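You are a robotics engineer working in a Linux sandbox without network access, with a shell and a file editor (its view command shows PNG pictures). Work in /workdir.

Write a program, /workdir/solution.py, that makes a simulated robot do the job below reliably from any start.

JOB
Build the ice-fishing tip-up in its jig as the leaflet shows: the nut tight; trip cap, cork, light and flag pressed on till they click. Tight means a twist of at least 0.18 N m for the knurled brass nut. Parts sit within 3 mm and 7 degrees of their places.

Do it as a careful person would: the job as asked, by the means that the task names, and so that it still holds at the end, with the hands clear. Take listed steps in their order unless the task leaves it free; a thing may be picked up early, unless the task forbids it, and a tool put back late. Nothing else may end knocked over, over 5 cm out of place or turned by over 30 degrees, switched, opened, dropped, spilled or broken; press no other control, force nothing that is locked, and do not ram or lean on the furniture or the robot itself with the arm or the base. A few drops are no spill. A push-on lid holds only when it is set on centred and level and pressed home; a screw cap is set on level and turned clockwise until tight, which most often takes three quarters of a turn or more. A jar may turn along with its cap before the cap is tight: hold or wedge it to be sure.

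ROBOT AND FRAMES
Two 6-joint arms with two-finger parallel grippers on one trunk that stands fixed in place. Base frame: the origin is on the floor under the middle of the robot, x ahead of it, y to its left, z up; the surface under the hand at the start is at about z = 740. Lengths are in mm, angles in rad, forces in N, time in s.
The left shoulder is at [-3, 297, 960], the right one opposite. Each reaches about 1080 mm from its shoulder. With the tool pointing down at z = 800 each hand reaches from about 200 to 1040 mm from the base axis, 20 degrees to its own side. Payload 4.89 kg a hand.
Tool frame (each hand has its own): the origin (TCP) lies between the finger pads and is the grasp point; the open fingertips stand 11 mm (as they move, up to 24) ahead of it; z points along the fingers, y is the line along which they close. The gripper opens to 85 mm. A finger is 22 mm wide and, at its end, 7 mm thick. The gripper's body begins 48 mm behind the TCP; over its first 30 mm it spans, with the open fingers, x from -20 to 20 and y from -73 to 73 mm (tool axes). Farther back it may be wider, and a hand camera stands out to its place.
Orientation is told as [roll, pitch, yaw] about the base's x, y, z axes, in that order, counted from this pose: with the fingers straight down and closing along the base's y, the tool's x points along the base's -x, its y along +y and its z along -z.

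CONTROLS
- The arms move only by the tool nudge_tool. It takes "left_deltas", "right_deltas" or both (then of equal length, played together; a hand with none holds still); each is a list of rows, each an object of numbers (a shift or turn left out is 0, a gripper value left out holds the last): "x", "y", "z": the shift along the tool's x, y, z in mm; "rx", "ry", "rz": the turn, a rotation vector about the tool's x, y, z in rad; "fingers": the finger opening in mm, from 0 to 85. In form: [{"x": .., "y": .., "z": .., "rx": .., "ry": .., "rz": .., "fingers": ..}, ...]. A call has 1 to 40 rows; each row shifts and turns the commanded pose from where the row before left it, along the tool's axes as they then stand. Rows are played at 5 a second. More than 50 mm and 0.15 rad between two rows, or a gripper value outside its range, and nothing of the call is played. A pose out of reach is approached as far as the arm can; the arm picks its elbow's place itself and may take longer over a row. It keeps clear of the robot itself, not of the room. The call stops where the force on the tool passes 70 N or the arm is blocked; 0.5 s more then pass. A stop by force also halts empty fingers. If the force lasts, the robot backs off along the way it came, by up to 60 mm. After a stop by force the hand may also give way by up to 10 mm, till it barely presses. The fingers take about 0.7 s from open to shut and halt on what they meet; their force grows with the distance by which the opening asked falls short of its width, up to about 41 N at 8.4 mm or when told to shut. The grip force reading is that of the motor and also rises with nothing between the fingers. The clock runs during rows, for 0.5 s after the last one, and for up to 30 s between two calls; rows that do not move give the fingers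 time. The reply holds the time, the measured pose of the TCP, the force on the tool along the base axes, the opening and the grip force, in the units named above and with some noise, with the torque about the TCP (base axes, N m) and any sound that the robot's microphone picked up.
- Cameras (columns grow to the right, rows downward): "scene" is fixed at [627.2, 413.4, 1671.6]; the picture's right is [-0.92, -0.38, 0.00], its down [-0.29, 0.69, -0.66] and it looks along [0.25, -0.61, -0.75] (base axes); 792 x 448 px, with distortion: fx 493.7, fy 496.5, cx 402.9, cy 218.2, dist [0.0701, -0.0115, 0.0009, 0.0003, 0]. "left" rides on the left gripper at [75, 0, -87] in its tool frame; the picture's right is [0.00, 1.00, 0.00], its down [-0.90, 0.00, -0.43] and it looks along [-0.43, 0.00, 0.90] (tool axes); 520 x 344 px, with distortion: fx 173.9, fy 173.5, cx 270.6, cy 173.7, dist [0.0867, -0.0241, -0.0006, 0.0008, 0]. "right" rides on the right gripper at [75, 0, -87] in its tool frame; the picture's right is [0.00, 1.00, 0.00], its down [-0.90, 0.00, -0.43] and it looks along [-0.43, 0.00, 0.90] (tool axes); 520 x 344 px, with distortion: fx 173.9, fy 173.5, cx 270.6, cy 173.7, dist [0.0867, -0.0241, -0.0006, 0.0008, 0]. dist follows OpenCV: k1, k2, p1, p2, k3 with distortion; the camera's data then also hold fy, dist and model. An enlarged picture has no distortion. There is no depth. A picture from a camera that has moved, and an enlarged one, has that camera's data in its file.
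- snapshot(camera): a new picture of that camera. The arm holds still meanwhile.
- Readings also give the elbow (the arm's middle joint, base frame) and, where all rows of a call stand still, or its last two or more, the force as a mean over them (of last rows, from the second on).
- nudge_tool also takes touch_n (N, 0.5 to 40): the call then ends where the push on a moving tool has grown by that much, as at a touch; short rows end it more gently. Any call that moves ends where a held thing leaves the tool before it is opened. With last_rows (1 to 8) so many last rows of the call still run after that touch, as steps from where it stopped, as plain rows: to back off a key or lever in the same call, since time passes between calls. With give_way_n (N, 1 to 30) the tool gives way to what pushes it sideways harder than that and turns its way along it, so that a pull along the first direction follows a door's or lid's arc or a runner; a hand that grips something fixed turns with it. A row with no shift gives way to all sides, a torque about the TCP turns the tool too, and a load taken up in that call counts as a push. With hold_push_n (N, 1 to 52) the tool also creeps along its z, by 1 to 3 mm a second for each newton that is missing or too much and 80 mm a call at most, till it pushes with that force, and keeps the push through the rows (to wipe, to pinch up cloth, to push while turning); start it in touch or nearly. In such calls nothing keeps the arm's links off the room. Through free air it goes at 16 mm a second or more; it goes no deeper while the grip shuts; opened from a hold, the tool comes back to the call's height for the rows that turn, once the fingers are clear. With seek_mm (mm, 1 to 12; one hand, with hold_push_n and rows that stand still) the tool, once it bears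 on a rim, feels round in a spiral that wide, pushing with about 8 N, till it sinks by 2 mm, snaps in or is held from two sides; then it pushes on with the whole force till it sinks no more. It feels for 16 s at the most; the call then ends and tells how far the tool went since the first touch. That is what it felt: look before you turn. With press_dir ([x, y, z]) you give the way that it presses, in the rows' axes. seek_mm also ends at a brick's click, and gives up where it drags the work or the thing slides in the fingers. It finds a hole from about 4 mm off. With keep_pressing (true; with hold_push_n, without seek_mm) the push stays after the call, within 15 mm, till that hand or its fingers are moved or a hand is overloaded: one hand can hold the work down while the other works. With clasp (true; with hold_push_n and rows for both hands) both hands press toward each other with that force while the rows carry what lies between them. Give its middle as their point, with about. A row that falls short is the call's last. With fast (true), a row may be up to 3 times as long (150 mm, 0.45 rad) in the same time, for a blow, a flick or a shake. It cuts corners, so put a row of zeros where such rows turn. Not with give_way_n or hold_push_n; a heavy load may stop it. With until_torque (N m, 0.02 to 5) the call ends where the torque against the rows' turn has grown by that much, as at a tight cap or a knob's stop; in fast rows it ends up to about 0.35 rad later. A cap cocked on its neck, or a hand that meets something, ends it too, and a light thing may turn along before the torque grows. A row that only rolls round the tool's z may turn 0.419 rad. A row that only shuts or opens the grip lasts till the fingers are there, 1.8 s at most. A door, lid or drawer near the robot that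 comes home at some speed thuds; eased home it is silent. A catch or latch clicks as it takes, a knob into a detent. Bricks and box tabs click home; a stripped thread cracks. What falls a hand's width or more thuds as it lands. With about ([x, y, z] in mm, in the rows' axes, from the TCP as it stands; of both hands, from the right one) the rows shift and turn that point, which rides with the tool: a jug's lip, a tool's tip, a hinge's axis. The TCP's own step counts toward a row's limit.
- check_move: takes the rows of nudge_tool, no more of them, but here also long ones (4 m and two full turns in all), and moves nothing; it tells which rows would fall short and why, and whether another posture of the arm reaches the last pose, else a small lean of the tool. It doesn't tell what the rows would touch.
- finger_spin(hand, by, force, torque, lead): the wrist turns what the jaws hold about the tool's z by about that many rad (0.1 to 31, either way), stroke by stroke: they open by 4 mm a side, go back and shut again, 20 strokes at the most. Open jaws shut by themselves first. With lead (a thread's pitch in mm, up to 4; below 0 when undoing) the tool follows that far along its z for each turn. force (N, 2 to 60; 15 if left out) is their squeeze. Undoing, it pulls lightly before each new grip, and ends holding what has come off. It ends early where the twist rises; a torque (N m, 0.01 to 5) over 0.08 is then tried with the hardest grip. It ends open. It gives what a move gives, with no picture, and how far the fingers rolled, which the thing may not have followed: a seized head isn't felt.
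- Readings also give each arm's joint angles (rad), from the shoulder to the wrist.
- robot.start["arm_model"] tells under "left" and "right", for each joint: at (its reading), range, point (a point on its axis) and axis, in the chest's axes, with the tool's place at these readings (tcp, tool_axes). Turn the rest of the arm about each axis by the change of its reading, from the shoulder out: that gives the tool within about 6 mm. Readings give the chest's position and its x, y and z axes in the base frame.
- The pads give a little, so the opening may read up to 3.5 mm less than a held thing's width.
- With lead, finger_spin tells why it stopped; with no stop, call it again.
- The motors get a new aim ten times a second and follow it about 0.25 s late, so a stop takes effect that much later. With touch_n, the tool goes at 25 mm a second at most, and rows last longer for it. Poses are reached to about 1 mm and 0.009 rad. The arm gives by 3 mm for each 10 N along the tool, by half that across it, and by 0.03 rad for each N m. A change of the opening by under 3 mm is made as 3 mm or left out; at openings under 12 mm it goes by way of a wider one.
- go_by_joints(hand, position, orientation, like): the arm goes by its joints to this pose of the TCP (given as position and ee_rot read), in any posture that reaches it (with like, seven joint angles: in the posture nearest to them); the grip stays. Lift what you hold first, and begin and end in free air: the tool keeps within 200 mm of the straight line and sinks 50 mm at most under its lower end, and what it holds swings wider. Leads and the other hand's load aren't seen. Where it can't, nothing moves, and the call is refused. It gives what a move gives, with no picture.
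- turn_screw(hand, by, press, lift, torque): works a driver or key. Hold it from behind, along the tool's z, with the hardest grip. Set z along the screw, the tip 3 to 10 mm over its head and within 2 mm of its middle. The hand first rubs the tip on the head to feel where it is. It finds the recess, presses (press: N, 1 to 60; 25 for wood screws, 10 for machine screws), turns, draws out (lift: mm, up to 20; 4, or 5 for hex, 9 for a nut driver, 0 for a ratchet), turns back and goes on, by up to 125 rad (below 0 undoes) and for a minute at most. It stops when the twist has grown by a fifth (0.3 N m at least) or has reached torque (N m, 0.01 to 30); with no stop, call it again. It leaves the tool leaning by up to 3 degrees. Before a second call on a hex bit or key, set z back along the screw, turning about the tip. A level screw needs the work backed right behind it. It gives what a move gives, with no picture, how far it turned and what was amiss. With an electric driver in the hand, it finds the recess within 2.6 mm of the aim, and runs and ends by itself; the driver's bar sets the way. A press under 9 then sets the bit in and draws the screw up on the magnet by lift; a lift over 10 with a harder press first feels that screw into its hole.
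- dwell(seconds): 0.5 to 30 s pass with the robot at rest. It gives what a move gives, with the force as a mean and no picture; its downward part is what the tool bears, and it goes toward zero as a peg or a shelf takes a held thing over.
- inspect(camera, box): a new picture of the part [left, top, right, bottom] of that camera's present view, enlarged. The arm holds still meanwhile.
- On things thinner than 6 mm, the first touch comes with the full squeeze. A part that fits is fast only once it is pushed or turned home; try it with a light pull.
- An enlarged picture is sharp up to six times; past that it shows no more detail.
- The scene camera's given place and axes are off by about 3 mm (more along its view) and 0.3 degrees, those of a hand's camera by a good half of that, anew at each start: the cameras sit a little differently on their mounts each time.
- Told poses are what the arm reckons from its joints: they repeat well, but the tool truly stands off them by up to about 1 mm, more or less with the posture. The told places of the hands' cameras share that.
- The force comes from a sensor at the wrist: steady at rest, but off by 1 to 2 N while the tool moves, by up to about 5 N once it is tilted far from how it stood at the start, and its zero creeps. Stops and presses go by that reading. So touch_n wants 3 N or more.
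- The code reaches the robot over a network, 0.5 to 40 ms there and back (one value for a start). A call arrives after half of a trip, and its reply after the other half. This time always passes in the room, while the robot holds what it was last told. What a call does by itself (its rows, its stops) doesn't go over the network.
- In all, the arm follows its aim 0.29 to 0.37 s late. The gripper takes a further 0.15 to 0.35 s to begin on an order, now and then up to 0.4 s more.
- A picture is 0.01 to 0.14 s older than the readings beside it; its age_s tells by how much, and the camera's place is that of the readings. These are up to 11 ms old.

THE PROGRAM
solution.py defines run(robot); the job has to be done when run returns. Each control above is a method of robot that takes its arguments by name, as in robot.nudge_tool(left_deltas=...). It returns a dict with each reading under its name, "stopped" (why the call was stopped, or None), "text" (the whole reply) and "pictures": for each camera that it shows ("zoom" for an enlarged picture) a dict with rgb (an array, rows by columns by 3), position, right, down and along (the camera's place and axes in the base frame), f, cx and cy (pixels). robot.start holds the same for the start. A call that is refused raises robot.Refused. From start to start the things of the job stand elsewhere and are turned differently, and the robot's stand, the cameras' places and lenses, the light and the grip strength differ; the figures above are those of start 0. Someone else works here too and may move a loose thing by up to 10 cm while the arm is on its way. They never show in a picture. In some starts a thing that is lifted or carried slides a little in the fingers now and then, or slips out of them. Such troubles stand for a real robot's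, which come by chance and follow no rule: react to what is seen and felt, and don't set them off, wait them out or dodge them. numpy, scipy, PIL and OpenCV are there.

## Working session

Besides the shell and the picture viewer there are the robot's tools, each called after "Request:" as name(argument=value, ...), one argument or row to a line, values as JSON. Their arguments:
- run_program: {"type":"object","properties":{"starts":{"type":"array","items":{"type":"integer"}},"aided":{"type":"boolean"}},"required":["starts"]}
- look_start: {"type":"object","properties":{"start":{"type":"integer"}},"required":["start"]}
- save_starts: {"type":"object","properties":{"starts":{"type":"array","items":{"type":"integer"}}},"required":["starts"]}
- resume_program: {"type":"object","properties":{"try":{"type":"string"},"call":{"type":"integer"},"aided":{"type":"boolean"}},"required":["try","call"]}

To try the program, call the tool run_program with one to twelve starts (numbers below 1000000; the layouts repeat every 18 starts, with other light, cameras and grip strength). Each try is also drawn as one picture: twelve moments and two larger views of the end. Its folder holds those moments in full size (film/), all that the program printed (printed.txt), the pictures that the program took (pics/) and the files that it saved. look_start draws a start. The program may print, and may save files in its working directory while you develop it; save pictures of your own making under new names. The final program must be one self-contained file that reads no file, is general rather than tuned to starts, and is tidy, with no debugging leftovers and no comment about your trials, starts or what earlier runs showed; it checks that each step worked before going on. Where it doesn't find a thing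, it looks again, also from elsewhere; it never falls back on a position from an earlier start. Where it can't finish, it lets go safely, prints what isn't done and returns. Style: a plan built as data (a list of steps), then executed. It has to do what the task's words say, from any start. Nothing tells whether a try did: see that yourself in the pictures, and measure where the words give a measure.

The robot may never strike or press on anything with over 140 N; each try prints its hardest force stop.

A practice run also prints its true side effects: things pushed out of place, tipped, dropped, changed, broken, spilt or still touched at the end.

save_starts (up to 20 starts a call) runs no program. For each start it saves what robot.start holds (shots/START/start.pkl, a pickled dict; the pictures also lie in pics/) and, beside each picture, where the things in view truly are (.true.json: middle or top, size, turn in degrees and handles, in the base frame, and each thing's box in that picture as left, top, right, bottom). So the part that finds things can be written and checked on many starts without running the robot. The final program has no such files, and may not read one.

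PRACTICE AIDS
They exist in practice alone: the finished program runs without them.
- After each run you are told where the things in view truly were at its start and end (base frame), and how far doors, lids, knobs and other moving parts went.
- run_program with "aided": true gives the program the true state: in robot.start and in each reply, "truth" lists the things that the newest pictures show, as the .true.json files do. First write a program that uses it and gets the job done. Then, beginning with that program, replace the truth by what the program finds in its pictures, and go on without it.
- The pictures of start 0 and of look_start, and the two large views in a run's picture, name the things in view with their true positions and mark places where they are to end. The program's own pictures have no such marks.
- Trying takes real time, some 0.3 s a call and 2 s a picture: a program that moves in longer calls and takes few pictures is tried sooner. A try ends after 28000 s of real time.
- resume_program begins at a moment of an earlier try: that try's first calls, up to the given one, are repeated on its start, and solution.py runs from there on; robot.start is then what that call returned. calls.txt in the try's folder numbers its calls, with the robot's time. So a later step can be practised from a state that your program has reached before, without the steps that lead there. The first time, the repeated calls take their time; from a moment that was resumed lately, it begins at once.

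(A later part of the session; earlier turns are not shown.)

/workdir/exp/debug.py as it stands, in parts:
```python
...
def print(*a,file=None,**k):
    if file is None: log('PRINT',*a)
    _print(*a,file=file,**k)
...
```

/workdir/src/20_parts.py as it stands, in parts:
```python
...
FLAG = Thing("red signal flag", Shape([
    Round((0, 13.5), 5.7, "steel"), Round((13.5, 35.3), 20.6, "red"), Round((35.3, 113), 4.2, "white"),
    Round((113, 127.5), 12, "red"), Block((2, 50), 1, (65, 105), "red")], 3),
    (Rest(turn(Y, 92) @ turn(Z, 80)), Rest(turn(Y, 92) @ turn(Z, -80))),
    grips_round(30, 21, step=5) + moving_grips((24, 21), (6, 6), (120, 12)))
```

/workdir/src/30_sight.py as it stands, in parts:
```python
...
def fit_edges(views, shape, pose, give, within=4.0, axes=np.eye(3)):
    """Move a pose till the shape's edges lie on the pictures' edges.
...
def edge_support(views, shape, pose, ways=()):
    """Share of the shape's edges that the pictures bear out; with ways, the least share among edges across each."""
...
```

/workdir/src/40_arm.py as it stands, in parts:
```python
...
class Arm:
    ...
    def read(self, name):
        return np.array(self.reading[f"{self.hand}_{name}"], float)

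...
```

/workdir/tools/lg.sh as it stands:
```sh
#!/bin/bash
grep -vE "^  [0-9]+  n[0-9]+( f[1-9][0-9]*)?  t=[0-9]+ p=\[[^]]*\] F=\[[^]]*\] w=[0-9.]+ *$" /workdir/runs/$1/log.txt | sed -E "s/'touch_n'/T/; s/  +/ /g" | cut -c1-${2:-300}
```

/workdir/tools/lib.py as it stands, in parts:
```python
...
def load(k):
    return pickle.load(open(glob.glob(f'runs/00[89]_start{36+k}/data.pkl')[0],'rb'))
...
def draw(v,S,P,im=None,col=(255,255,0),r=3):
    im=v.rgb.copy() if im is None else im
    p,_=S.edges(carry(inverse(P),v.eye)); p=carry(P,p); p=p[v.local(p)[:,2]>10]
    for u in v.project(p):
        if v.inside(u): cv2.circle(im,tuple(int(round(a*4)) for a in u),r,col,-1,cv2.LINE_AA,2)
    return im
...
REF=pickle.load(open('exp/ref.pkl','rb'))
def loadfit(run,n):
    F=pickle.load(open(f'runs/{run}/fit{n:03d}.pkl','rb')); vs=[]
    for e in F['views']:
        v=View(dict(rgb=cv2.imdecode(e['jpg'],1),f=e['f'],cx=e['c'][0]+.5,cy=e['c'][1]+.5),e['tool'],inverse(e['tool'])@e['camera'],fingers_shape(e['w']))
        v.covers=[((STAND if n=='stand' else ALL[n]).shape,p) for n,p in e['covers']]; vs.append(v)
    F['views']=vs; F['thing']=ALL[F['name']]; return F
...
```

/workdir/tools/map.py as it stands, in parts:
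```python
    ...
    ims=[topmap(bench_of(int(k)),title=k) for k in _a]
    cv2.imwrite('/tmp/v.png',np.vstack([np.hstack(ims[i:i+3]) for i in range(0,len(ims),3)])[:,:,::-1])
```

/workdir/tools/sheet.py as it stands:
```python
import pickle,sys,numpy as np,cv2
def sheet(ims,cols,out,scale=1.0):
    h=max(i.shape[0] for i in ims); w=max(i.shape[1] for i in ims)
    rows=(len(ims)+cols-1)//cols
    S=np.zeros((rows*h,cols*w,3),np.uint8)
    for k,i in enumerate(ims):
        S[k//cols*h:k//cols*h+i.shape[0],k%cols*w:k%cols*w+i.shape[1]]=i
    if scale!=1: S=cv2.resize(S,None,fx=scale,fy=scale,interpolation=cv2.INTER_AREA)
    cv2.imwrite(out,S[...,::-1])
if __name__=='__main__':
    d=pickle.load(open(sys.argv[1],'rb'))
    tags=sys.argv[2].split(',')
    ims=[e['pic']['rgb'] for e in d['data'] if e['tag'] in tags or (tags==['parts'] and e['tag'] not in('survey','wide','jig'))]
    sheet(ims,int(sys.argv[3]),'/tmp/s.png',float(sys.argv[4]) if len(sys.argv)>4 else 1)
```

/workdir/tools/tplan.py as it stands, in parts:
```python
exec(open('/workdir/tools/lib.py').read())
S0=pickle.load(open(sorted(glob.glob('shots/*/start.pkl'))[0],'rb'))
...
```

```bash
cd /workdir && bash tools/lg.sh 015_start0 220 | grep -n -E "spot red sig|STEP|PRINT|> |flag" | tail -70
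```

```text
254:FIT 77 confirm flag moved [ 0.8 -3.3 0.7] [ 0. -0. 0.9] edge 0.16/0.12 at [ 879.3 -793.3 755.5] err [ 0.4 -3.3 2.3] 
255:PRINT Setback: the red signal flag isn't found.
257:> locate red signal flag [1188s]
258:> search [1203s]
259:FIT 79 confirm flag moved [-0.7 0.5 0.4] [ 0.5 -0.2 0. ] edge 0.21/0.13 at [ 893.1 -657.6 754.3] err [-1. 0.5 1.4] 
260:FIT 80 confirm flag moved [ 0.5 -3. 0.7] [0. 0. 1.3] edge 0.15/0.08 at [ 879.5 -793.1 753.9] err [ 0.2 -3. 1.7] 
261:FIT 81 confirm flag moved [-0.1 0.9 -0. ] [ 0.1 -0. -1.2] edge 0.11/0.06 at [ 822.4 -810.3 752. ] err [-18.3 -37.5 0.5] 
262:FIT 82 confirm flag moved [ 2.8 -0.3 0. ] [ 0. -0. -4.1] edge 0.06/0.05 at [ 918.4 -716.4 752.2] err [-15.4 -38.7 0.6] 
263:> search [1231s]
264:FIT 83 confirm flag moved [-0.8 0.1 0.3] [ 0.4 -0.2 0. ] edge 0.20/0.11 at [ 892.7 -657.9 755.4] err [-1.2 0.2 1.9] 
265:FIT 84 confirm flag moved [ 1.8 -3.8 -0. ] [-0. 0. 0.6] edge 0.17/0.11 at [ 880. -793.6 754.7] err [ 1.3 -3.6 1.6] 
266:FIT 85 confirm flag moved [-0.4 1.1 -0.1] [ 0.1 -0. -1.6] edge 0.10/0.05 at [ 822.4 -810.2 751.1] err [-18.4 -37.4 0.1] 
267:FIT 86 confirm flag moved [ 3. -0.5 -0. ] [ 0. 0. -4.2] edge 0.06/0.05 at [ 918.4 -716.2 751.3] err [-15. -38.9 0.2] 
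268:PRINT Setback: the red signal flag isn't found.
270:> locate red signal flag [1250s]
271:> search [1264s]
272:FIT 88 confirm flag moved [-0.5 -0.2 0.4] [ 0.5 -0.2 -0.1] edge 0.21/0.13 at [ 893.1 -657.8 754. ] err [-1. 0.2 1.3] 
273:FIT 89 confirm flag moved [ 2.2 -4.3 0. ] [-0.1 -0. 0.9] edge 0.17/0.11 at [ 880.6 -794. 753.2] err [ 1.6 -3.9 1. ] 
274:FIT 90 confirm flag moved [ 0.3 0.3 -0.5] [ 0.1 -0. -0.8] edge 0.12/0.07 at [ 822.7 -810.6 751.9] err [-18.1 -37.7 0.4] 
275:FIT 91 confirm flag moved [ 2.7 -0.6 -0.4] [ 0. -0. -4.4] edge 0.07/0.07 at [ 918.4 -716.6 752.1] err [-15.7 -38.6 0.5] 
276:> search [1289s]
277:FIT 92 confirm flag moved [-0.4 -0. 0.2] [ 0.3 -0.2 -0. ] edge 0.22/0.17 at [ 893.1 -658. 755.1] err [-0.9 0.1 1.7] 
278:FIT 93 confirm flag moved [ 1. -3.4 0.1] [-0. 0. 1.3] edge 0.16/0.09 at [ 880.1 -793.3 754.7] err [ 0.5 -3.3 1.6] 
279:PRINT Setback: the red signal flag isn't found.
280:> look_again [1300s]
282:> locate red signal flag [1319s]
283:> search [1333s]
284:FIT 95 confirm flag moved [-0.4 -0. 0.5] [ 0.6 -0.2 0.1] edge 0.22/0.16 at [ 892.9 -657.8 754.4] err [-1.1 0.3 1.5] 
285:FIT 96 confirm flag moved [ 1.3 -3.6 0.9] [0. 0. 1.] edge 0.16/0.12 at [ 879.6 -793.5 754. ] err [ 0.6 -3.3 1.9] 
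286:FIT 97 confirm flag moved [ 0.2 0.7 -0.1] [ 0.1 -0. -0.6] edge 0.10/0.06 at [ 822.4 -810.1 751.9] err [-18.3 -37.5 0.5] 
287:FIT 98 confirm flag moved [ 2.8 -0.8 0. ] [ 0. -0. -3.6] edge 0.06/0.06 at [ 918.1 -716.7 752.1] err [-15.7 -38.9 0.6] 
288:> search [1359s]
289:FIT 99 confirm flag moved [-0.2 0.1 0. ] [ 0.1 -0.1 0.1] edge 0.24/0.17 at [ 893. -657.8 755.1] err [-0.8 0.3 1.7] 
290:FIT 100 confirm flag moved [ 1. -3.3 0.8] [-0. 0. 1.1] edge 0.16/0.11 at [ 879.7 -793.1 755.8] err [ 0.4 -3.1 2.5] 
291:PRINT Setback: the red signal flag isn't found.
293:> locate red signal flag [1375s]
294:> search [1388s]
295:FIT 102 confirm flag moved [-0.6 0.1 0.4] [ 0.5 -0.1 0.1] edge 0.23/0.17 at [ 892.9 -657.7 754.1] err [-1.1 0.4 1.4] 
296:FIT 103 confirm flag moved [ 0.6 -3.4 0.4] [ 0. -0. 1.2] edge 0.15/0.08 at [ 879.4 -793.2 753.5] err [ 0.1 -3.1 1.3] 
297:FIT 104 confirm flag moved [-0.1 0.7 -0.4] [ 0.1 -0. -1.4] edge 0.10/0.06 at [ 822.3 -810.2 752. ] err [-18.4 -37.4 0.5] 
298:FIT 105 confirm flag moved [ 3.5 -0.8 -0.3] [ 0. 0. -4.1] edge 0.05/0.04 at [ 918.7 -716.4 752.1] err [-14.8 -39. 0.5] 
299:> search [1415s]
300:FIT 106 confirm flag moved [-0.4 -0.2 0.1] [ 0.2 -0.1 0.1] edge 0.24/0.18 at [ 892.8 -658.1 754.9] err [-1.1 0. 1.6] 
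301:FIT 107 confirm flag moved [ 0.6 -3.5 0.1] [ 0. -0. 1.] edge 0.16/0.09 at [ 879.2 -793.4 754.6] err [ 0. -3.3 1.6] 
302:FIT 108 confirm flag moved [ 0.2 0.4 -0.1] [ 0.2 -0.1 0.1] edge 0.10/0.05 at [ 822.5 -810.7 750.5] err [-18.3 -37.7 -0.1] 
303:FIT 109 confirm flag moved [ 2.5 -0.7 0. ] [ 0. -0. -3.4] edge 0.10/0.09 at [ 918.1 -716.7 750.8] err [-16. -38.8 0. ] 
304:PRINT Setback: the red signal flag isn't found.
306:> locate red signal flag [1434s]
307:> search [1451s]
308:FIT 111 confirm flag moved [-0.5 0.2 0.4] [ 0.5 -0.1 0.1] edge 0.23/0.18 at [ 893.2 -657.8 754.1] err [-0.8 0.3 1.4] 
309:FIT 112 confirm flag moved [ 1. -3.5 0.9] [0. 0. 1.5] edge 0.16/0.10 at [ 880.2 -793.5 754.1] err [ 0.6 -3.3 1.8] 
310:FIT 113 confirm flag moved [-0.2 0.9 -0.5] [ 0.1 -0. -1.3] edge 0.10/0.05 at [ 822.1 -809.9 751.9] err [-18.4 -37.3 0.5] 
311:FIT 114 confirm flag moved [ 2.5 -0.6 -0.4] [ 0. 0. -3.3] edge 0.08/0.08 at [ 917.4 -715.8 752.1] err [-15.7 -38.8 0.5] 
312:> search [1475s]
313:FIT 115 confirm flag moved [-0.6 0.1 0. ] [ 0.1 -0.1 0.2] edge 0.25/0.18 at [ 892.9 -657.9 755. ] err [-0.9 0.2 1.7] 
314:FIT 116 confirm flag moved [ 0.5 -3.2 0.6] [-0. 0. 1.1] edge 0.16/0.11 at [ 879.3 -793.2 755.5] err [ 0.1 -3.2 2.2] 
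315:PRINT Setback: the red signal flag isn't found.
317:> locate red signal flag [1490s]
318:> search [1505s]
319:FIT 118 confirm flag moved [-0.5 -0. 0.4] [ 0.5 -0.1 0.2] edge 0.23/0.17 at [ 893.1 -657.9 754.1] err [-0.9 0.2 1.4] 
320:FIT 119 confirm flag moved [ 0.5 -3.5 0.1] [-0. 0. 1.] edge 0.15/0.09 at [ 879.2 -793.4 753.3] err [ 0.2 -3.3 1.1] 
321:FIT 120 confirm flag moved [ 0.2 0.7 -0.1] [ 0.1 -0. -1.2] edge 0.10/0.05 at [ 822.9 -810.3 751.9] err [-17.9 -37.5 0.5] 
322:FIT 121 confirm flag moved [ 2.7 -0.7 -0. ] [ 0. -0. -4.] edge 0.06/0.06 at [ 918.2 -716.5 752.2] err [-15.4 -39. 0.6] 
323:> search [1531s]
324:FIT 122 confirm flag moved [-0.4 0.1 0.1] [ 0.2 -0.1 0.2] edge 0.25/0.18 at [ 892.9 -658. 754.7] err [-0.9 0.1 1.6] 
325:FIT 123 confirm flag moved [ 0.6 -3.2 0. ] [0. 0. 0.8] edge 0.17/0.10 at [ 879. -793.3 754.4] err [ 0.1 -3.2 1.5] 
326:PRINT Setback: the red signal flag isn't found.
327:PRINT Giving up: the red signal flag can't be put in place.
328:> withdraw [1543s]
329:PRINT Not done: red signal flag.
```

```bash
cd /workdir && bash tools/lg.sh 015_start0 220 | grep -n -E "flag" | head -12; ls runs/015_start0 | head -30; ls runs/015_start0/pics | head -3
```

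```text
3:spot orange flag stick True q 1.06 at [797. -25. 741.] up [-0. -0. 1.] [-0.8 0.7 0.5] [110s]
6:spot red signal flag True q 1.13 at [ 894. -658. 753.] up [-0.2 1. -0. ] [-0.3 -0. 1. ] [150s]
97:STEP 5 orange flag stick call 180
98:> locate orange flag stick [524s]
100:> take orange flag stick cost 0.7 w22 tilt 0/0 slide 0.0 goal [ 889.2 -234.6 851. ] [528s]
231:STEP 11 red signal flag call 407
233:> locate red signal flag [1040s]
234:FIT 64 confirm flag moved [-0.8 0.1 0.4] [ 0.5 -0.2 0.1] edge 0.23/0.15 at [ 893. -658. 754.1] err [-1.1 0.1 1.3] 
236:FIT 65 confirm flag moved [ 1. -0.9 -0.2] [-0.2 -0.1 1.9] edge 0.41/0.28 at [ 891.9 -658.3 753.6] err [ 0. -0.5 1.1] 
237:FIT 66 confirm flag moved [ 3.5 -4.6 -0. ] [ 0. -0. -1.] edge 0.11/0.04 at [ 879.3 -794. 754. ] err [ 2.5 -4.3 1.3] 
239:FIT 67 confirm flag moved [-0.7 0.1 0.1] [ 0.1 -0.1 -0.4] edge 0.26/0.18 at [ 892.8 -658. 755. ] err [-0.9 0.1 1.6] 
240:FIT 68 confirm flag moved [ 0.5 -3.3 0.8] [-0. 0. 0.7] edge 0.17/0.11 at [ 879.9 -793.3 755.7] err [ 0.3 -3.3 2.4] 
calls.txt
film
film.png
fit001.jpg
fit001.pkl
fit002.jpg
fit002.pkl
fit003.jpg
fit003.pkl
fit004.jpg
fit004.pkl
fit005.jpg
fit005.pkl
fit006.jpg
fit006.pkl
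fit007.jpg
fit007.pkl
fit008.jpg
fit008.pkl
fit009.jpg
fit009.pkl
fit010.jpg
fit010.pkl
fit011.jpg
fit011.pkl
fit012.jpg
fit012.pkl
fit013.jpg
fit013.pkl
fit014.jpg
000_left.json
000_left.png
000_right.json
```

View /workdir/runs/015_start0/fit079.jpg

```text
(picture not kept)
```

```bash
cd /workdir && cat > /tmp/t.py <<'E'
exec(open('tools/lib.py').read())
F=loadfit('015_start0',79); vs=F['views']; P=F['out']
print(P)
for give,w in (([5,5,5,3,3,5],5),([8,8,8,8,8,8],8),([8,8,8,8,8,8],12)):
    Q=fit_edges(vs,FLAG.shape,P,np.array(give,float),w)
    print(edge_support(vs,FLAG.shape,Q)); print(Q)
sheet([draw(v,FLAG.shape,Q) for v in vs],'/tmp/v.png',2,640) if 0 else cv2.imwrite('/tmp/v.png',np.hstack([cv2.resize(draw(v,FLAG.shape,Q),(640,424),interpolation=cv2.INTER_AREA) for v in vs])[:,:,::-1])
print(REF[0].get('red signal flag') if isinstance(REF,(list,dict)) else '')
E
python /tmp/t.py; python - <<'E'
import json
for t in json.load(open('/workdir/shots/0/pics/000_scene.true.json')) if 1 else []:
    print(t if 'flag' in str(t)[:60] else str(t)[:150])
E
```

```text
[[   0.9     0.14   -0.41  893.08]
 [  -0.39   -0.12   -0.91 -657.59]
 [  -0.17    0.98   -0.05  754.34]
 [   0.      0.      0.      1.  ]]
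0.8398521446309104
[[   0.92    0.03   -0.39  892.58]
 [  -0.39   -0.12   -0.91 -658.  ]
 [  -0.08    0.99   -0.09  752.08]
 [   0.      0.      0.      1.  ]]
0.8422957576754808
[[   0.92    0.03   -0.39  892.56]
 [  -0.39   -0.12   -0.91 -658.02]
 [  -0.07    0.99   -0.1   752.05]
 [   0.      0.      0.      1.  ]]
0.8470790262534843
[[   0.92    0.03   -0.39  892.56]
 [  -0.39   -0.12   -0.91 -658.02]
 [  -0.07    0.99   -0.1   752.06]
 [   0.      0.      0.      1.  ]]
None
time_s
things
```

View /tmp/v.png

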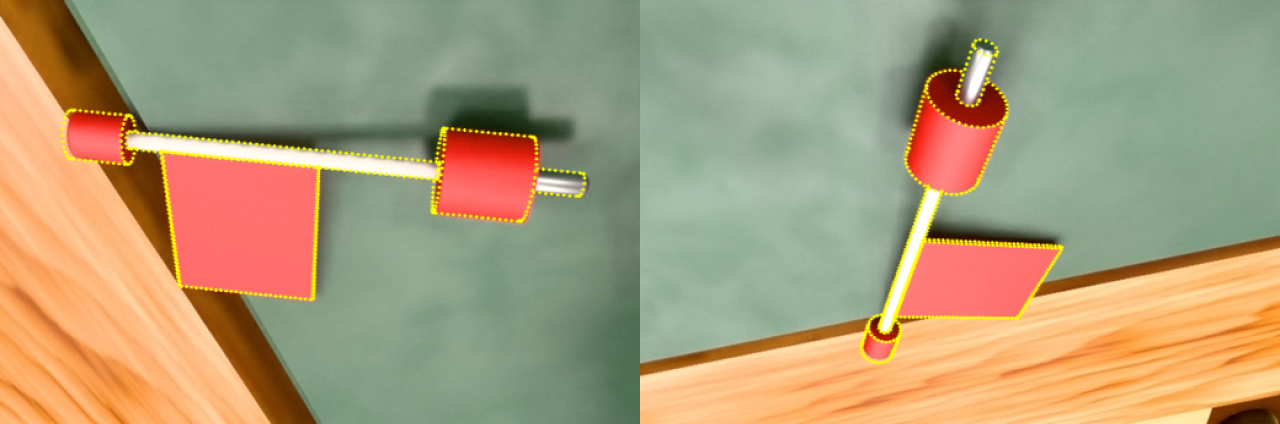

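```bash
cd /workdir && bash tools/lg.sh 015_start4 260 | sed -n '/STEP 7/,/STEP 9/p'; bash tools/lg.sh 015_start4 260 | sed -n '/STEP 1 /,/STEP 2/p' | head -30
```

```text
STEP 7 knurled brass nut call 227
> locate knurled brass nut [646s]
FIT 39 confirm nut moved [0.5 1.1 0. ] [ 0. -0. 0.] edge 0.78/0.62 at [ 984.6 -399.5 739.5] err [ 0.5 0.5 -0.6] 
> take knurled brass nut cost 0.3 w28 tilt 15/15 slide 0.0 goal [ 809. -468.8 740. ] [659s]
FIT 40 hover nut moved [ 0.1 -0.3 -0. ] [ 0. 0. -0.] edge 0.78/0.50 at [ 984.7 -399.8 739.5] err [ 0.6 0.2 -0.6] 
 236 n11 {T: 7.0} t=513 p=[982.8, -400.4, 767.2] F=[1.1, -0.3, 0.7] w=43.9 
 238 n1 f0 t=515 p=[983.2, -401.0, 766.0] F=[1.1, -0.5, 0.0] w=27.7 
> set_down [669s]
 241 n6 {T: 5.0} t=523 p=[807.7, -468.5, 776.7] F=[0.6, -0.5, -0.2] w=27.7 
 lower [10] from [-0.1 0.2 32. ] lean [-0.1 0.1 0.2] height 10.2
 242 n17 {T: 3.5} t=527 p=[808.3, -468.2, 765.7] F=[1.5, -0.5, 1.1] w=27.7 stopped in row 15: TOUCH
 lower [-6. 3.5] from [ 0.4 -0.2 10.2] lean [0. 0.1 0.2] height -0.8
 244 n5 {T: 10.0} t=531 p=[807.8, -468.5, 826.1] F=[0.7, -0.5, -0.2] w=38.3 
> locate knurled brass nut [678s]
FIT 41 confirm nut moved [ 0.3 -0. -0.5] [0. 0. 0.] edge 0.80/0.70 at [ 809.3 -468.8 739.5] err [-0.8 0.3 -0.6] 
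> take knurled brass nut cost 1.0 w28 tilt 0/0 slide 0.0 goal [ 890. -285.2 875. ] [683s]
FIT 42 hover nut moved [ 0.1 -0.1 0. ] [0. 0. 0.] edge 0.84/0.71 at [ 809.4 -468.9 739.5] err [-0.7 0.2 -0.6] 
 253 n11 {T: 7.0} t=547 p=[809.6, -468.7, 764.8] F=[1.2, 0.1, 0.0] w=44.6 
 254 n1 f0 t=548 p=[809.6, -468.7, 764.7] F=[1.3, -0.1, 0.3] w=27.7 
FIT 43 learn nut moved [-0. -0.1 0. ] [ 0. -0.1 0. ] edge 0.81/0.64 at [ 809.4 -468.8 739.5] err [-0.6 0.2 -0.7] misread [-1.1 -0. 1.3] True
 256 n7 t=550 p=[809.2, -468.8, 824.1] F=[1.1, 0.7, -0.9] w=0.0 stopped in row 7: the held thing left the tool; the commanded pose is now the measured one
PRINT Setback: the knurled brass nut has slipped out.
 257 dwell n0 {'seconds': 1.5} t=552 p=[809.2, -468.8, 824.1] F=[0.6, 0.7, -0.9] w=0.0 
 259 n5 {T: 10.0} t=557 p=[808.8, -468.5, 884.0] F=[0.7, 0.3, -0.8] w=38.0 
> locate knurled brass nut [693s]
FIT 44 confirm nut moved [0. 0. 0.] [-0. 0. 0.] edge 0.00/0.00 at [ 809. -468.9 740. ] err [-33. -32.9 -0.1] 
> search [703s]
FIT 45 confirm nut moved [ 0.2 -0.4 -0.7] [ 0. 0. -0.] edge 0.55/0.47 at [ 841.7 -436.3 753.2] err [-0.3 -0.3 -0.6] 
FIT 46 confirm nut moved [-0.1 -0.3 -0. ] [ 0. 0. -0.] edge 0.35/0.19 at [ 841.7 -436.4 739.5] err [-0.4 -0.4 -0.6] 
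FIT 47 confirm nut moved [-0.6 -1.2 1.6] [-0. -0. -3.5] edge 0.35/0.33 at [ 846.3 -442.9 754.8] err [-0. -1.6 7.9] 
FIT 48 confirm nut moved [ 0.4 -0.4 -0.7] [0. 0. 0.] edge 0.54/0.46 at [ 841.8 -436.3 753.2] err [-0.2 -0.3 -0.6] 
FIT 49 confirm nut moved [ 0.5 -0.6 0. ] [0. 0. 0.] edge 0.35/0.19 at [ 841.7 -436.3 739.5] err [-0.2 -0.4 -0.6] 
FIT 50 confirm nut moved [-1. 0.5 1.4] [ 0. 0. -0.4] edge 0.34/0.30 at [ 834.8 -429.8 754.6] err [-2.6 1.1 7.7] 
> take knurled brass nut cost 4.9 w28 tilt 45/45 slide 2.0 goal [ 741.1 -515.8 753.7] [711s]
FIT 51 hover nut moved [-0. -0.1 -0. ] [0.1 0. 0. ] edge 0.61/0.48 at [ 841.7 -436.4 753.2] err [-0.3 -0.4 -0.6] 
 278 n11 {T: 7.0} t=591 p=[831.7, -436.2, 765.9] F=[2.2, -1.2, 1.1] w=43.9 
 281 n1 f0 t=594 p=[832.1, -436.4, 765.3] F=[1.7, -1.2, 1.5] w=28.1 
> set_down [719s]
 284 n6 {T: 5.0} t=602 p=[752.4, -519.4, 773.5] F=[1.0, 0.9, -2.2] w=28.1 
 lower [10] from [-0.3 -0.1 32.2] lean [-0. -0. 0.1] height 10.2
 285 n17 {T: 3.5} t=606 p=[752.7, -519.4, 764.2] F=[1.4, 1.5, -2.1] w=28.1 stopped in row 13: TOUCH
 lower [-6. 3.5] from [-0.4 -0.5 10.2] lean [-0. -0. 0.1] height 0.9
 287 n5 {T: 10.0} t=610 p=[752.5, -519.0, 824.0] F=[1.6, 0.8, -2.0] w=38.3 
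> locate knurled brass nut [728s]
FIT 52 confirm nut moved [-1.6 -2.5 0.4] [-0. -0. 0.9] edge 0.37/0.21 at [ 739.5 -518.2 754.1] err [-3.1 -9.5 0.1] 
> search [736s]
FIT 53 confirm nut moved [ 0.2 -0.1 0. ] [-0. -0. -0.3] edge 0.74/0.65 at [ 742.5 -508.8 753.3] err [-0.1 0. -0.7] 
FIT 54 confirm nut moved [-0.2 0.4 -0. ] [-0. -0.1 0.5] edge 0.38/0.31 at [ 728.9 -504.8 753.3] err [-0.5 0.5 -0.7] 
> take knurled brass nut cost 4.2 w28 tilt 38/53 slide 2.0 goal [ 749.5 -514. 740. ] [742s]
FIT 55 hover nut moved [-0. -0.1 0. ] [-0. -0.1 -0.1] edge 0.79/0.64 at [ 742.5 -508.9 753.3] err [-0.1 -0.1 -0.7] 
 306 n11 {T: 7.0} t=634 p=[720.8, -502.5, 765.7] F=[2.2, -2.0, 0.8] w=43.9 
 307 n1 f0 t=636 p=[720.8, -502.5, 765.6] F=[2.2, -2.0, 0.7] w=27.1 
> set_down [748s]
 310 n6 {T: 5.0} t=645 p=[755.7, -524.8, 772.2] F=[2.2, 0.8, -1.9] w=27.1 
 lower [10] from [-0.1 -0.3 32.3] lean [-0. 0.1 -0. ] height 9.7
 311 n16 {T: 3.5} t=648 p=[756.1, -525.2, 763.0] F=[2.8, 1.1, -1.3] w=27.1 stopped in row 13: TOUCH
 lower [-6. 3.5] from [-0. -0. 9.7] lean [-0. 0.1 -0. ] height 0.5
 313 n5 {T: 10.0} t=652 p=[756.0, -525.3, 822.4] F=[2.1, 1.2, -2.6] w=38.3 
> locate knurled brass nut [755s]
FIT 56 confirm nut moved [ 0.1 -0.8 -0.5] [0. 0. 0.] edge 0.85/0.69 at [ 749.6 -514.8 739.5] err [-0.3 0.1 -0.6] 
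> take knurled brass nut cost 1.0 w28 tilt 0/0 slide 0.0 goal [ 890. -285.2 875. ] [760s]
FIT 57 hover nut moved [ 0.1 -0. 0. ] [0. 0.1 0. ] edge 0.84/0.73 at [ 749.7 -514.8 739.5] err [-0.3 0.1 -0.6] 
 322 n11 {T: 7.0} t=668 p=[749.8, -514.9, 764.0] F=[1.4, 0.2, -0.1] w=44.6 
 323 n1 f0 t=670 p=[749.8, -514.9, 764.0] F=[1.4, 0.1, 0.0] w=27.1 
FIT 58 learn nut moved [ 0. -0.2 0.1] [-0. -0. -0.] edge 0.85/0.69 at [ 749.6 -514.9 739.4] err [-0.4 -0. -0.7] misread [-0.8 -0. 1. ] True
> enter [767s]
FIT 59 slide nut moved [-0.6 0. 0.6] [0. 0.6 0. ] edge 0.76/0.61 at [ 891.1 -285.3 914.4] err [ 1.1 -0.4 -2.7] 
 329 n12 {T: 5.0} t=680 p=[889.8, -285.3, 921.0] F=[0.9, 0.0, -0.6] w=27.1 
 lower [21] from [ 0. -0.1 33. ] lean [-0.3 0.2 0.2] height 20.9
 330 n21 {T: 4} t=684 p=[889.9, -284.6, 906.2] F=[1.2, 0.0, 0.2] w=27.1 stopped in row 19: TOUCH
 lower [0 4] from [ 0.3 -0.4 20.9] lean [-0.3 0.2 0.2] height 6.1
 335 finger_spin n0 {'by': 20, 'force': 20, 'torque': 0.3, 'lead': 1.25} t=756 p=[889.3, -285.1, 903.7] F=[1.3, -0.1, -0.7] w=41.2 fingers rolled: 18.151 strokes: 7
 337 finger_spin n0 {'by': 20, 'force': 20, 'torque': 0.3, 'lead': 1.25} t=827 p=[889.9, -284.4, 898.7] F=[0.8, 0.0, -0.6] w=41.2 fingers rolled: 18.151 strokes: 7
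 341 finger_spin n0 {'by': 20, 'force': 20, 'torque': 0.3, 'lead': 1.25} t=851 p=[889.9, -284.9, 899.7] F=[1.3, -0.1, -0.3] w=41.2 fingers rolled: 1.92 strokes: 3 stopped: the twist at the wrist rose to the torque asked for
 342 n5 {T: 10.0} t=854 p=[890.1, -284.8, 959.7] F=[1.1, -0.1, -0.5] w=41.2 
FIT 60 seat nut moved [ 0.5 0.7 -1.2] [0.1 0.2 0. ] edge 0.95/0.83 at [ 890.5 -284.5 873.7] err [ 0.4 0.5 -1.4] home True
STEP 8 black trip cap call 347
> locate black trip cap [984s]
FIT 61 confirm cap moved [-0.2 1. 0. ] [-0.1 0. -0.7] edge 0.78/0.58 at [ 652.3 -591.3 739.5] err [ 0.3 -0.3 -0.6] 
> take black trip cap cost 2.3 w68 tilt 0/0 slide 0.0 goal [ 890.4 -284.6 894.5] [993s]
FIT 62 hover cap moved [-0. -0. 0.] [-0.1 0. 0.2] edge 0.82/0.68 at [ 652.2 -591.3 739.5] err [ 0.2 -0.3 -0.6] 
 354 n11 {T: 7.0} t=885 p=[652.0, -590.8, 757.7] F=[1.1, -0.3, -0.3] w=85.1 
 356 n1 f0 t=888 p=[652.0, -590.8, 758.1] F=[0.5, -0.3, 2.1] w=67.7 
FIT 63 learn cap moved [ 0.2 -0.1 0.3] [ 0.1 -0.1 -0.1] edge 0.80/0.77 at [ 652.1 -591.2 739.3] err [ 0.1 0.9 -0.9] misread [-0.9 -0. 1.3] True
> enter [999s]
FIT 64 slide cap moved [-0.5 -0.1 0.4] [ 0. 0.4 -0. ] edge 0.60/0.40 at [ 892. -284. 914.4] err [ 0. 1.9 -2.7] 
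 361 n1 t=896 p=[890.4, -286.2, 927.4] F=[0.8, 0.5, -0.3] w=35.6 stopped in row 1: the held thing left the tool; the commanded pose is now the measured one
 365 n14 {T: 5.0} t=901 p=[890.3, -285.7, 928.1] F=[0.6, -0.9, 1.8] w=15.8 stopped in row 5: TOUCH
PRINT Setback: the black trip cap has slipped out.
 366 dwell n0 {'seconds': 1.5} t=903 p=[890.3, -285.7, 928.1] F=[0.4, -0.9, 0.7] w=15.8 
 368 n5 {T: 10.0} t=907 p=[889.4, -285.0, 987.4] F=[1.3, 0.4, -1.0] w=78.9 
FIT 65 seat cap moved [ 0. -0.1 0.3] [ 0.2 -0.1 1.2] edge 0.54/0.40 at [ 890.4 -284.7 894.7] err [ 0.4 0.3 -1.4] home False
> press_on_top [1025s]
 374 n1 f0 t=915 p=[879.9, -285.9, 1003.2] F=[1.4, -0.3, 0.3] w=0.0 
 376 n10 {T: 5.0} t=919 p=[890.3, -284.1, 937.9] F=[0.0, 0.0, 1.2] w=0.0 stopped in row 10: TOUCH
 377 n39 {T: 40} t=924 p=[890.7, -284.0, 936.6] F=[-0.6, 0.4, 4.7] w=0.0 heard: snap stopped in row 27: TOUCH
FIT 66 seat cap moved [ 0. 0. -1.4] [-0.2 0. 0.9] edge 0.54/0.46 at [ 890.4 -284.6 893.1] err [-0.6 0.4 -2.1] home True
STEP 9 hook cork call 383
STEP 1 line spool call 68
> locate line spool [328s]
FIT 6 confirm spool moved [ 0. 0.3 -0.6] [ 0.1 -0.1 0. ] edge 0.76/0.73 at [ 779.1 -444.5 739.6] err [-0.1 0.5 -0.5] 
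> take line spool cost 1.7 w58 tilt 30/30 slide 4.0 goal [ 889.7 -284.9 774.7] [343s]
FIT 7 hover spool moved [-0.6 -0.2 1. ] [0.1 0. 0. ] edge 0.88/0.57 at [ 778.4 -444.7 740.7] err [-0.7 0.3 0.5] 
 76 n11 {T: 7.0} t=162 p=[780.3, -445.1, 763.4] F=[-0.2, 1.1, -1.2] w=74.2 
 77 n1 f0 t=164 p=[780.3, -445.2, 763.5] F=[-0.2, 1.0, -1.1] w=57.8 
FIT 8 learn spool moved [-0.1 -0.2 0.1] [-0. 0. -0.] edge 0.92/0.87 at [ 778.4 -444.9 740.6] err [-0.8 0.1 0.4] misread [-0.1 -0. 0.2] True
 79 n7 t=166 p=[780.3, -445.2, 823.8] F=[0.3, 0.4, -1.7] w=46.9 stopped in row 7: the held thing left the tool; the commanded pose is now the measured one
PRINT Setback: the line spool has slipped out.
 80 dwell n0 {'seconds': 1.5} t=168 p=[780.3, -445.3, 823.6] F=[0.2, 0.4, -1.6] w=0.0 
 82 n5 {T: 10.0} t=173 p=[780.4, -445.3, 883.7] F=[-0.4, 1.1, -2.0] w=68.0 
> locate line spool [354s]
FIT 9 confirm spool moved [ 1.4 -6.1 -0.3] [ 0.1 -0. -0. ] edge 0.77/0.71 at [ 779.9 -451.1 739.7] err [-0.3 0.8 -0.4] 
> take line spool cost 1.7 w58 tilt 30/30 slide 4.0 goal [ 889.7 -284.9 774.7] [378s]
FIT 10 hover spool moved [-0.1 0. 0.2] [ 0.1 -0.1 0. ] edge 0.81/0.56 at [ 779.9 -451.1 739.9] err [-0.4 0.9 -0.2] 
 91 n11 {T: 7.0} t=193 p=[781.1, -452.4, 762.8] F=[0.1, 0.7, -0.9] w=73.9 
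 92 n1 f0 t=196 p=[781.1, -452.5, 762.8] F=[0.4, 0.7, -0.6] w=57.8 
FIT 11 learn spool moved [ 0.3 -0.1 0. ] [ 0. -0.2 0. ] edge 0.93/0.92 at [ 779.5 -451. 740.1] err [-0.7 1. -0.1] misread [ 0.2 -0. -0.2] True
> enter [386s]
FIT 12 slide spool moved [0.3 0. 0.3] [0. 0.4 0. ] edge 0.80/0.78 at [ 889.8 -284.9 915.7] err [ 0.9 0.1 -0.4] 
 98 n12 {T: 5.0} t=210 p=[888.2, -283.3, 918.7] F=[0.0, -1.3, 0.2] w=57.1 
 lower [121] from [ 0.1 0.2 132.8] lean [ 0.1 -0.1 -0. ] height 121.2
 99 n40 {T: 8.0} t=218 p=[886.9, -281.8, 801.8] F=[2.1, -3.2, 1.2] w=57.1 
 lower [4. 8. 3.] from [ 0.4 -0.1 121.2] lean [ 0.1 -0.1 -0. ] height 4.3
 101 n5 {T: 10.0} t=223 p=[885.9, -281.4, 861.3] F=[0.0, -1.7, 0.2] w=68.3 
FIT 13 seat spool moved [0.1 0. 0.2] [-0.1 -0.1 -0. ] edge 0.69/0.66 at [ 889.9 -284.9 774.9] err [-0.3 0.1 -0.3] home True
STEP 2 red drag washer call 106
```

```bash
cd /workdir && bash tools/lg.sh 015_start14 260 | grep -E "light|STEP (9|10)|PRINT" | head -24; cat tools/map.py | head -30
```

```text
spot green strike light False [199s]
spot green strike light True q 0.77 at [ 937. -577. 749.] up [-1. 0. -0.] [ 0.5 0.6 -0.3] [285s]
> locate green strike light [441s]
FIT 1 confirm light moved [-0.3 -0.1 1.3] [-0. 0. 1.1] edge 0.72/0.64 at [ 936.8 -577.1 750.4] err [0.1 0.5 1.1] 
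STEP 9 hook cork call 364
STEP 10 green strike light call 411
> locate green strike light [1263s]
FIT 62 confirm light moved [-0.2 0.1 0.6] [-0. 0. 0.1] edge 0.77/0.65 at [ 936.7 -577.1 751. ] err [-0.1 0.5 1.7] 
PRINT Setback: there is no way to take the green strike light.
> locate green strike light [1393s]
FIT 64 confirm light moved [0.1 0. 0.2] [ 0. -0. 0.] edge 0.79/0.65 at [ 936.7 -577.1 751.2] err [-0. 0.5 1.9] 
PRINT Setback: there is no way to take the green strike light.
> locate green strike light [1522s]
FIT 66 confirm light moved [ 0.1 -0.1 0. ] [-0. 0. 0.] edge 0.77/0.66 at [ 936.8 -577.1 751.2] err [0.1 0.5 1.9] 
PRINT Setback: there is no way to take the green strike light.
> locate green strike light [1649s]
FIT 68 confirm light moved [ 0. -0.1 -0. ] [ 0. -0. -0.] edge 0.78/0.71 at [ 936.8 -577.2 751.2] err [0.1 0.4 1.9] 
PRINT Setback: there is no way to take the green strike light.
> locate green strike light [1800s]
FIT 70 confirm light moved [-0.1 -0. -0.4] [ 0. -0. -0.1] edge 0.83/0.72 at [ 936.6 -577.2 750.7] err [-0. 0.4 1.4] 
PRINT Setback: there is no way to take the green strike light.
> locate green strike light [1934s]
FIT 72 confirm light moved [0.1 0.2 0.2] [ 0. -0. 0.1] edge 0.82/0.69 at [ 936.8 -577. 751. ] err [0.1 0.6 1.7] 
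PRINT Setback: there is no way to take the green strike light.
_a=__import__('sys').argv[1:]; __import__('sys').argv[1:]=[]
__name__='x'; exec(open('/workdir/tools/tplan.py').read())
COL=dict(black=(0,0,0),brass=(200,160,0),green=(0,220,0),orange=(255,120,30),pale=(230,210,150),paper=(235,235,235),red=(230,0,0),steel=(150,160,180),umber=(90,60,30),white=(255,255,255),wood=(160,80,30))
def topmap(B,sc=.62,title=''):
    im=np.full((int(1150*sc),int(900*sc),3),90,np.uint8)
    px=lambda p:np.int32(np.column_stack([(p[:,0]-380)*sc,(330-p[:,1])*sc]))
    cv2.fillConvexPoly(im,px(B.mat),(110,150,125))
    for S,P in sorted(B.covers,key=lambda c:-c[0].radius):
        for s in S.solids:
            o=px(outline_of(carry(P@s.pose,s.hull()))); cv2.fillConvexPoly(im,o,COL.get(s.colour,(60,100,60))); cv2.polylines(im,[o],True,(60,60,60))
    for r in (800,920,1000): cv2.circle(im,tuple(px(B.kinematics.base[None])[0].tolist()),int(r*sc),(0,0,255))
    cv2.putText(im,title,(8,30),0,1,(255,255,0),2); return im
if _a:
    ims=[topmap(bench_of(int(k)),title=k) for k in _a]
    cv2.imwrite('/tmp/v.png',np.vstack([np.hstack(ims[i:i+3]) for i in range(0,len(ims),3)])[:,:,::-1])
```

```bash
cd /workdir && bash tools/lg.sh 015_start6 240 | sed -n '/STEP 7/,/> enter/p' | head -50;  bash tools/lg.sh 015_start6 240 | grep -B12 -A10 -E "> wiggle|_anew|press_on_top"
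```

```text
STEP 7 knurled brass nut call 312
> locate knurled brass nut [777s]
FIT 68 confirm nut moved [ 0.6 1.2 -0.2] [-0. 0. 0.] edge 0.91/0.82 at [ 983.6 -641.8 741. ] err [-0.5 -0.8 0.8] 
> locate red signal flag [797s]
FIT 69 confirm flag moved [ 1.2 0.9 -1.7] [-0.6 -0.1 -0.6] edge 0.81/0.73 at [ 991.9 -725.2 753. ] err [-0.7 -0.8 0.9] 
PRINT Setback: there is no way to take the knurled brass nut.
> locate knurled brass nut [853s]
FIT 70 confirm nut moved [ 0.6 0.1 -1.3] [ 0. -0. -0.] edge 0.88/0.83 at [ 984.2 -641.7 739.7] err [ 0.1 -0.7 -0.4] 
> locate red signal flag [876s]
FIT 71 confirm flag moved [-0. -0.1 0.2] [-0.3 -0. 0. ] edge 0.65/0.50 at [ 991.9 -725.3 753.5] err [-0.7 -0.9 1.1] 
PRINT Setback: there is no way to take the knurled brass nut.
> locate knurled brass nut [933s]
FIT 72 confirm nut moved [-0. -0.1 0.4] [ 0. -0. -0.] edge 0.84/0.78 at [ 984.1 -641.8 740.1] err [ 0.1 -0.8 -0. ] 
> locate red signal flag [956s]
FIT 73 confirm flag moved [-0.1 -0. -0. ] [-0.1 0.1 0. ] edge 0.79/0.67 at [ 991.8 -725.2 753.5] err [-0.8 -0.9 1. ] 
PRINT Setback: there is no way to take the knurled brass nut.
> locate knurled brass nut [1016s]
FIT 74 confirm nut moved [-0. 0.1 -0. ] [ 0. -0. -0.] edge 0.89/0.84 at [ 984.1 -641.7 740.1] err [ 0. -0.7 -0.1] 
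> locate red signal flag [1041s]
FIT 75 confirm flag moved [0.1 0. 0. ] [-0.1 0. -0. ] edge 0.74/0.63 at [ 991.9 -725.2 753.5] err [-0.7 -0.8 1. ] 
PRINT Setback: there is no way to take the knurled brass nut.
> look_again [1102s]
> locate knurled brass nut [1130s]
FIT 76 confirm nut moved [-0.8 -0.3 0.4] [ 0. -0. -0.] edge 0.92/0.88 at [ 983.3 -642. 740.5] err [-0.8 -1. 0.3] 
> locate red signal flag [1149s]
FIT 77 confirm flag moved [-0.1 -0.2 -0. ] [-0.4 0.3 -0.2] edge 0.67/0.42 at [ 991.6 -725.5 753.6] err [-0.8 -1. 1. ] 
> take red signal flag cost 8.7 w21 tilt 53/52 slide 0.0 goal [ 786.7 -512.2 752.8] [1163s]
FIT 78 hover flag moved [ 0.2 0.3 -0.4] [0.3 0.4 0.3] edge 0.58/0.28 at [ 992.2 -725.1 752.7] err [-0.6 -0.8 0.6] 
 376 n11 {T: 7.0} t=953 p=[981.5, -683.2, 768.4] F=[-0.3, 0.2, 1.4] w=37.1 
 379 n1 f0 t=956 p=[981.3, -683.1, 767.8] F=[0.2, 0.4, 1.4] w=20.9 
> set_down [1172s]
 382 n6 {T: 5.0} t=964 p=[758.4, -479.7, 777.8] F=[0.9, 0.3, 2.3] w=20.9 
 lower [10] from [-0.2 0.1 32.9] lean [ 0. -0.2 -0.1] height 9.2
 383 n16 {T: 3.5} t=967 p=[758.9, -479.9, 769.4] F=[0.9, 1.0, 2.4] w=20.9 stopped in row 12: TOUCH
 lower [-6. 3.5] from [-0.1 -0.1 9.2] lean [ 0. -0.2 -0.1] height 0.8
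 385 n5 {T: 10.0} t=971 p=[758.6, -479.6, 829.8] F=[0.8, 0.4, 1.9] w=31.7 
> locate knurled brass nut [1179s]
FIT 79 confirm nut moved [ 0.7 0.2 -0.2] [ 0. -0. -0.] edge 0.91/0.83 at [ 984. -641.8 740.3] err [-0. -0.8 0.1] 
> take knurled brass nut cost 2.1 w28 tilt 38/38 slide 0.0 goal [ 683.2 -345.4 740. ] [1187s]
FIT 80 hover nut moved [-0.2 -0. 0.4] [-0. 0. 0.] edge 0.93/0.87 at [ 983.9 -641.8 740.7] err [-0.2 -0.8 0.6] 
 394 n11 {T: 7.0} t=996 p=[981.4, -631.1, 766.9] F=[0.0, 0.5, 1.6] w=44.3 
 397 n1 f0 t=999 p=[981.5, -631.4, 767.8] F=[0.0, 0.5, 1.3] w=27.7 
> set_down [1196s]
 400 n6 {T: 5.0} t=1008 p=[677.2, -336.7, 777.6] F=[0.0, 0.7, 0.8] w=27.7 
 lower [10] from [-0.7 -0.1 31.1] lean [ 0.1 -0. 0.1] height 10.5
 401 n17 {T: 3.5} t=1012 p=[677.2, -336.7, 768.0] F=[0.6, 0.5, 2.4] w=27.7 stopped in row 13: TOUCH
 lower [-6. 3.5] from [-0.6 -0.5 10.5] lean [ 0.2 -0.1 0. ] height 0.9
 403 n5 {T: 10.0} t=1016 p=[677.0, -336.6, 827.5] F=[0.3, 0.6, 0.8] w=38.2 
> locate knurled brass nut [1204s]
FIT 81 confirm nut moved [-0.7 -1.1 0.4] [ 0. 0. -0.] edge 0.88/0.86 at [ 682.5 -346.5 740.4] err [ 0.4 -0.5 0.3] 
FIT 58 confirm stick moved [-0.5 0.5 0.9] [ 0.5 -0.4 0.1] edge 0.79/0.74 at [765. 87.5 741.4] err [-0.2 -0.6 1.3] 
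> take orange flag stick cost 0.7 w22 tilt 1/0 slide 0.0 goal [ 890.2 -236.2 852.4] [706s]
FIT 59 hover stick moved [ 0.1 0. -0.1] [-0. -0.3 -0.1] edge 0.84/0.54 at [765.1 87.5 741.4] err [-0.1 -0.6 1.2] 
 268 n11 {T: 7.0} t=588 p=[756.3, 112.8, 764.4] F=[0.4, -0.4, 0.4] w=37.4 
 270 n1 f0 t=590 p=[756.5, 113.0, 765.7] F=[0.5, -0.4, 1.1] w=22.0 
FIT 60 learn stick moved [ 0.2 -0.3 0.2] [-0. 0.2 -0.1] edge 0.92/0.89 at [764.7 87.5 741.2] err [ 0.5 -0.6 1. ] misread [ 0. -0. 0.2] True
> enter [715s]
FIT 61 slide stick moved [-0.2 -0.1 0.1] [-0. 0.7 0.1] edge 0.80/0.67 at [ 891.1 -236. 907.4] err [ 0.3 -0.9 2.3] 
 277 n12 {T: 5.0} t=602 p=[862.8, -236.2, 911.3] F=[0.2, -0.1, 0.0] w=22.0 
 lower [35] from [-0.3 -0.3 46.9] lean [ 0.2 -0.1 -0. ] height 34.8
 278 n13 {T: 8.0} t=606 p=[862.9, -235.9, 879.9] F=[0.7, -0.5, 1.2] w=22.0 stopped in row 13: TOUCH
 lower [-3. 8. 3.] from [-0.2 -0.5 34.8] lean [ 0.2 -0.1 -0. ] height 3.6
> wiggle [726s]
 279 n40 {'hold_push_n': 5.0, 'press_dir': [0.02, -0.0, 1.0], 'until_torque': 0.4} t=615 p=[862.9, -235.8, 879.7] F=[-1.2, -1.0, 6.0] w=22.0 
 280 n3 {T: 8.0} t=616 p=[863.1, -236.0, 878.8] F=[0.8, -0.4, 1.4] w=22.0 stopped in row 3: TOUCH
 lower [-3. 8. 3.] from [ 0.2 -0.1 3.5] lean [ 0.1 -0.6 -0. ] height 2.6
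 282 n5 {T: 10.0} t=620 p=[862.8, -235.6, 938.4] F=[0.4, -0.5, 0.1] w=32.0 
FIT 62 seat stick moved [-0.2 -0.6 -0.8] [ 0.9 0. -0.3] edge 0.73/0.70 at [ 890. -236.6 851.6] err [ 0. -1.8 0.4] home True
STEP 6 steel top washer call 287
> locate steel top washer [741s]
FIT 63 confirm washer moved [-0.5 1. 0.4] [ 0. -0.1 -0. ] edge 0.99/0.97 at [870.3 64.3 754.3] err [ 0.2 -0.7 0.2] 
> take steel top washer cost 2.9 w22 tilt 23/22 slide 12.0 goal [ 890.4 -236.3 872.4] [749s]
FIT 64 hover washer moved [ 0.2 0.1 -0.1] [-0. -0. -0.] edge 0.93/0.88 at [870.4 64.3 754.2] err [ 0.4 -0.7 0.1] 
--
FIT 93 hover cork moved [ 0.1 -0.2 -0.1] [-0. -0. 0.7] edge 0.87/0.63 at [ 789.7 -379.3 748.5] err [ 0.3 -1.2 0.8] 
 476 n11 {T: 7.0} t=1304 p=[748.2, -369.2, 766.1] F=[0.7, 0.6, 2.5] w=36.4 
 480 n1 f0 t=1308 p=[748.9, -370.7, 766.9] F=[1.1, 0.8, 2.6] w=20.5 
FIT 94 learn cork moved [-0.2 0.3 -0.2] [0. 0.2 0. ] edge 0.61/0.46 at [ 789.5 -380.1 748.6] err [-0.8 0. -0. ] misread [-1. -0.2 0.2] True
> enter [1440s]
FIT 95 slide cork moved [ 0.1 -0.3 -0.4] [-0. 0.9 -0. ] edge 0.86/0.74 at [ 951. -236.2 882.6] err [ 0.1 -1.2 0.4] 
 487 n12 {T: 5.0} t=1322 p=[952.6, -252.4, 907.3] F=[0.0, -2.4, 1.2] w=20.5 
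 lower [6] from [-0. 0.3 17.5] lean [0. 0.2 0.2] height 7.1
 488 n22 {T: 14.0} t=1326 p=[952.8, -251.9, 894.9] F=[0.2, -1.3, 5.1] w=20.5 stopped in row 21: TOUCH
 lower [-14.9 14. ] from [ 0.1 -0.3 7.1] lean [0. 0.2 0.2] height -5.2
 490 n6 {T: 10.0} t=1331 p=[952.2, -297.7, 933.2] F=[0.2, -2.2, 0.9] w=29.5 
FIT 96 seat cork moved [ 0.6 0.6 -0.1] [-0.2 0. -0. ] edge 0.86/0.80 at [ 952.9 -236.3 857.5] err [ 0.9 -1.6 -0.6] home False
> press_on_top [1461s]
 496 n1 f0 t=1340 p=[966.1, -277.6, 958.9] F=[-0.1, -0.9, 0.9] w=0.0 
 498 n10 {T: 5.0} t=1344 p=[948.6, -237.9, 919.0] F=[-0.4, -0.3, 1.9] w=0.0 stopped in row 10: TOUCH
 499 n39 {T: 40} t=1350 p=[948.1, -237.9, 917.2] F=[0.0, 0.4, 4.2] w=0.0 heard: snap stopped in row 30: TOUCH
FIT 97 seat cork moved [ 0.8 1.2 -0.3] [-0.2 -0. -0. ] edge 0.82/0.66 at [ 953.1 -235.7 857.3] err [ 0.2 -1. 0.2] home True
STEP 10 green strike light call 505
FIT 98 hole stick moved [-0. 0.8 -0.1] [-0. 0.1 0.1] edge 0.88/0.70 at [ 890.3 -235.5 851.5] err [-0.7 -0.7 0.4] 
> locate green strike light [1479s]
FIT 99 confirm light moved [ 0.9 0. -0.7] [-0. -0. 0.6] edge 0.84/0.68 at [ 783.2 -660.2 750. ] err [-0.2 -1. 0.7] 
> take green strike light cost 2.2 w49 tilt 23/8 slide 0.0 goal [ 766.3 -670.5 749.3] [1488s]
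FIT 100 hover light moved [-0.1 0.1 -0.1] [-0. -0. 0.1] edge 0.73/0.67 at [ 783.1 -660.1 749.9] err [-0.2 -0.9 0.6] 
```

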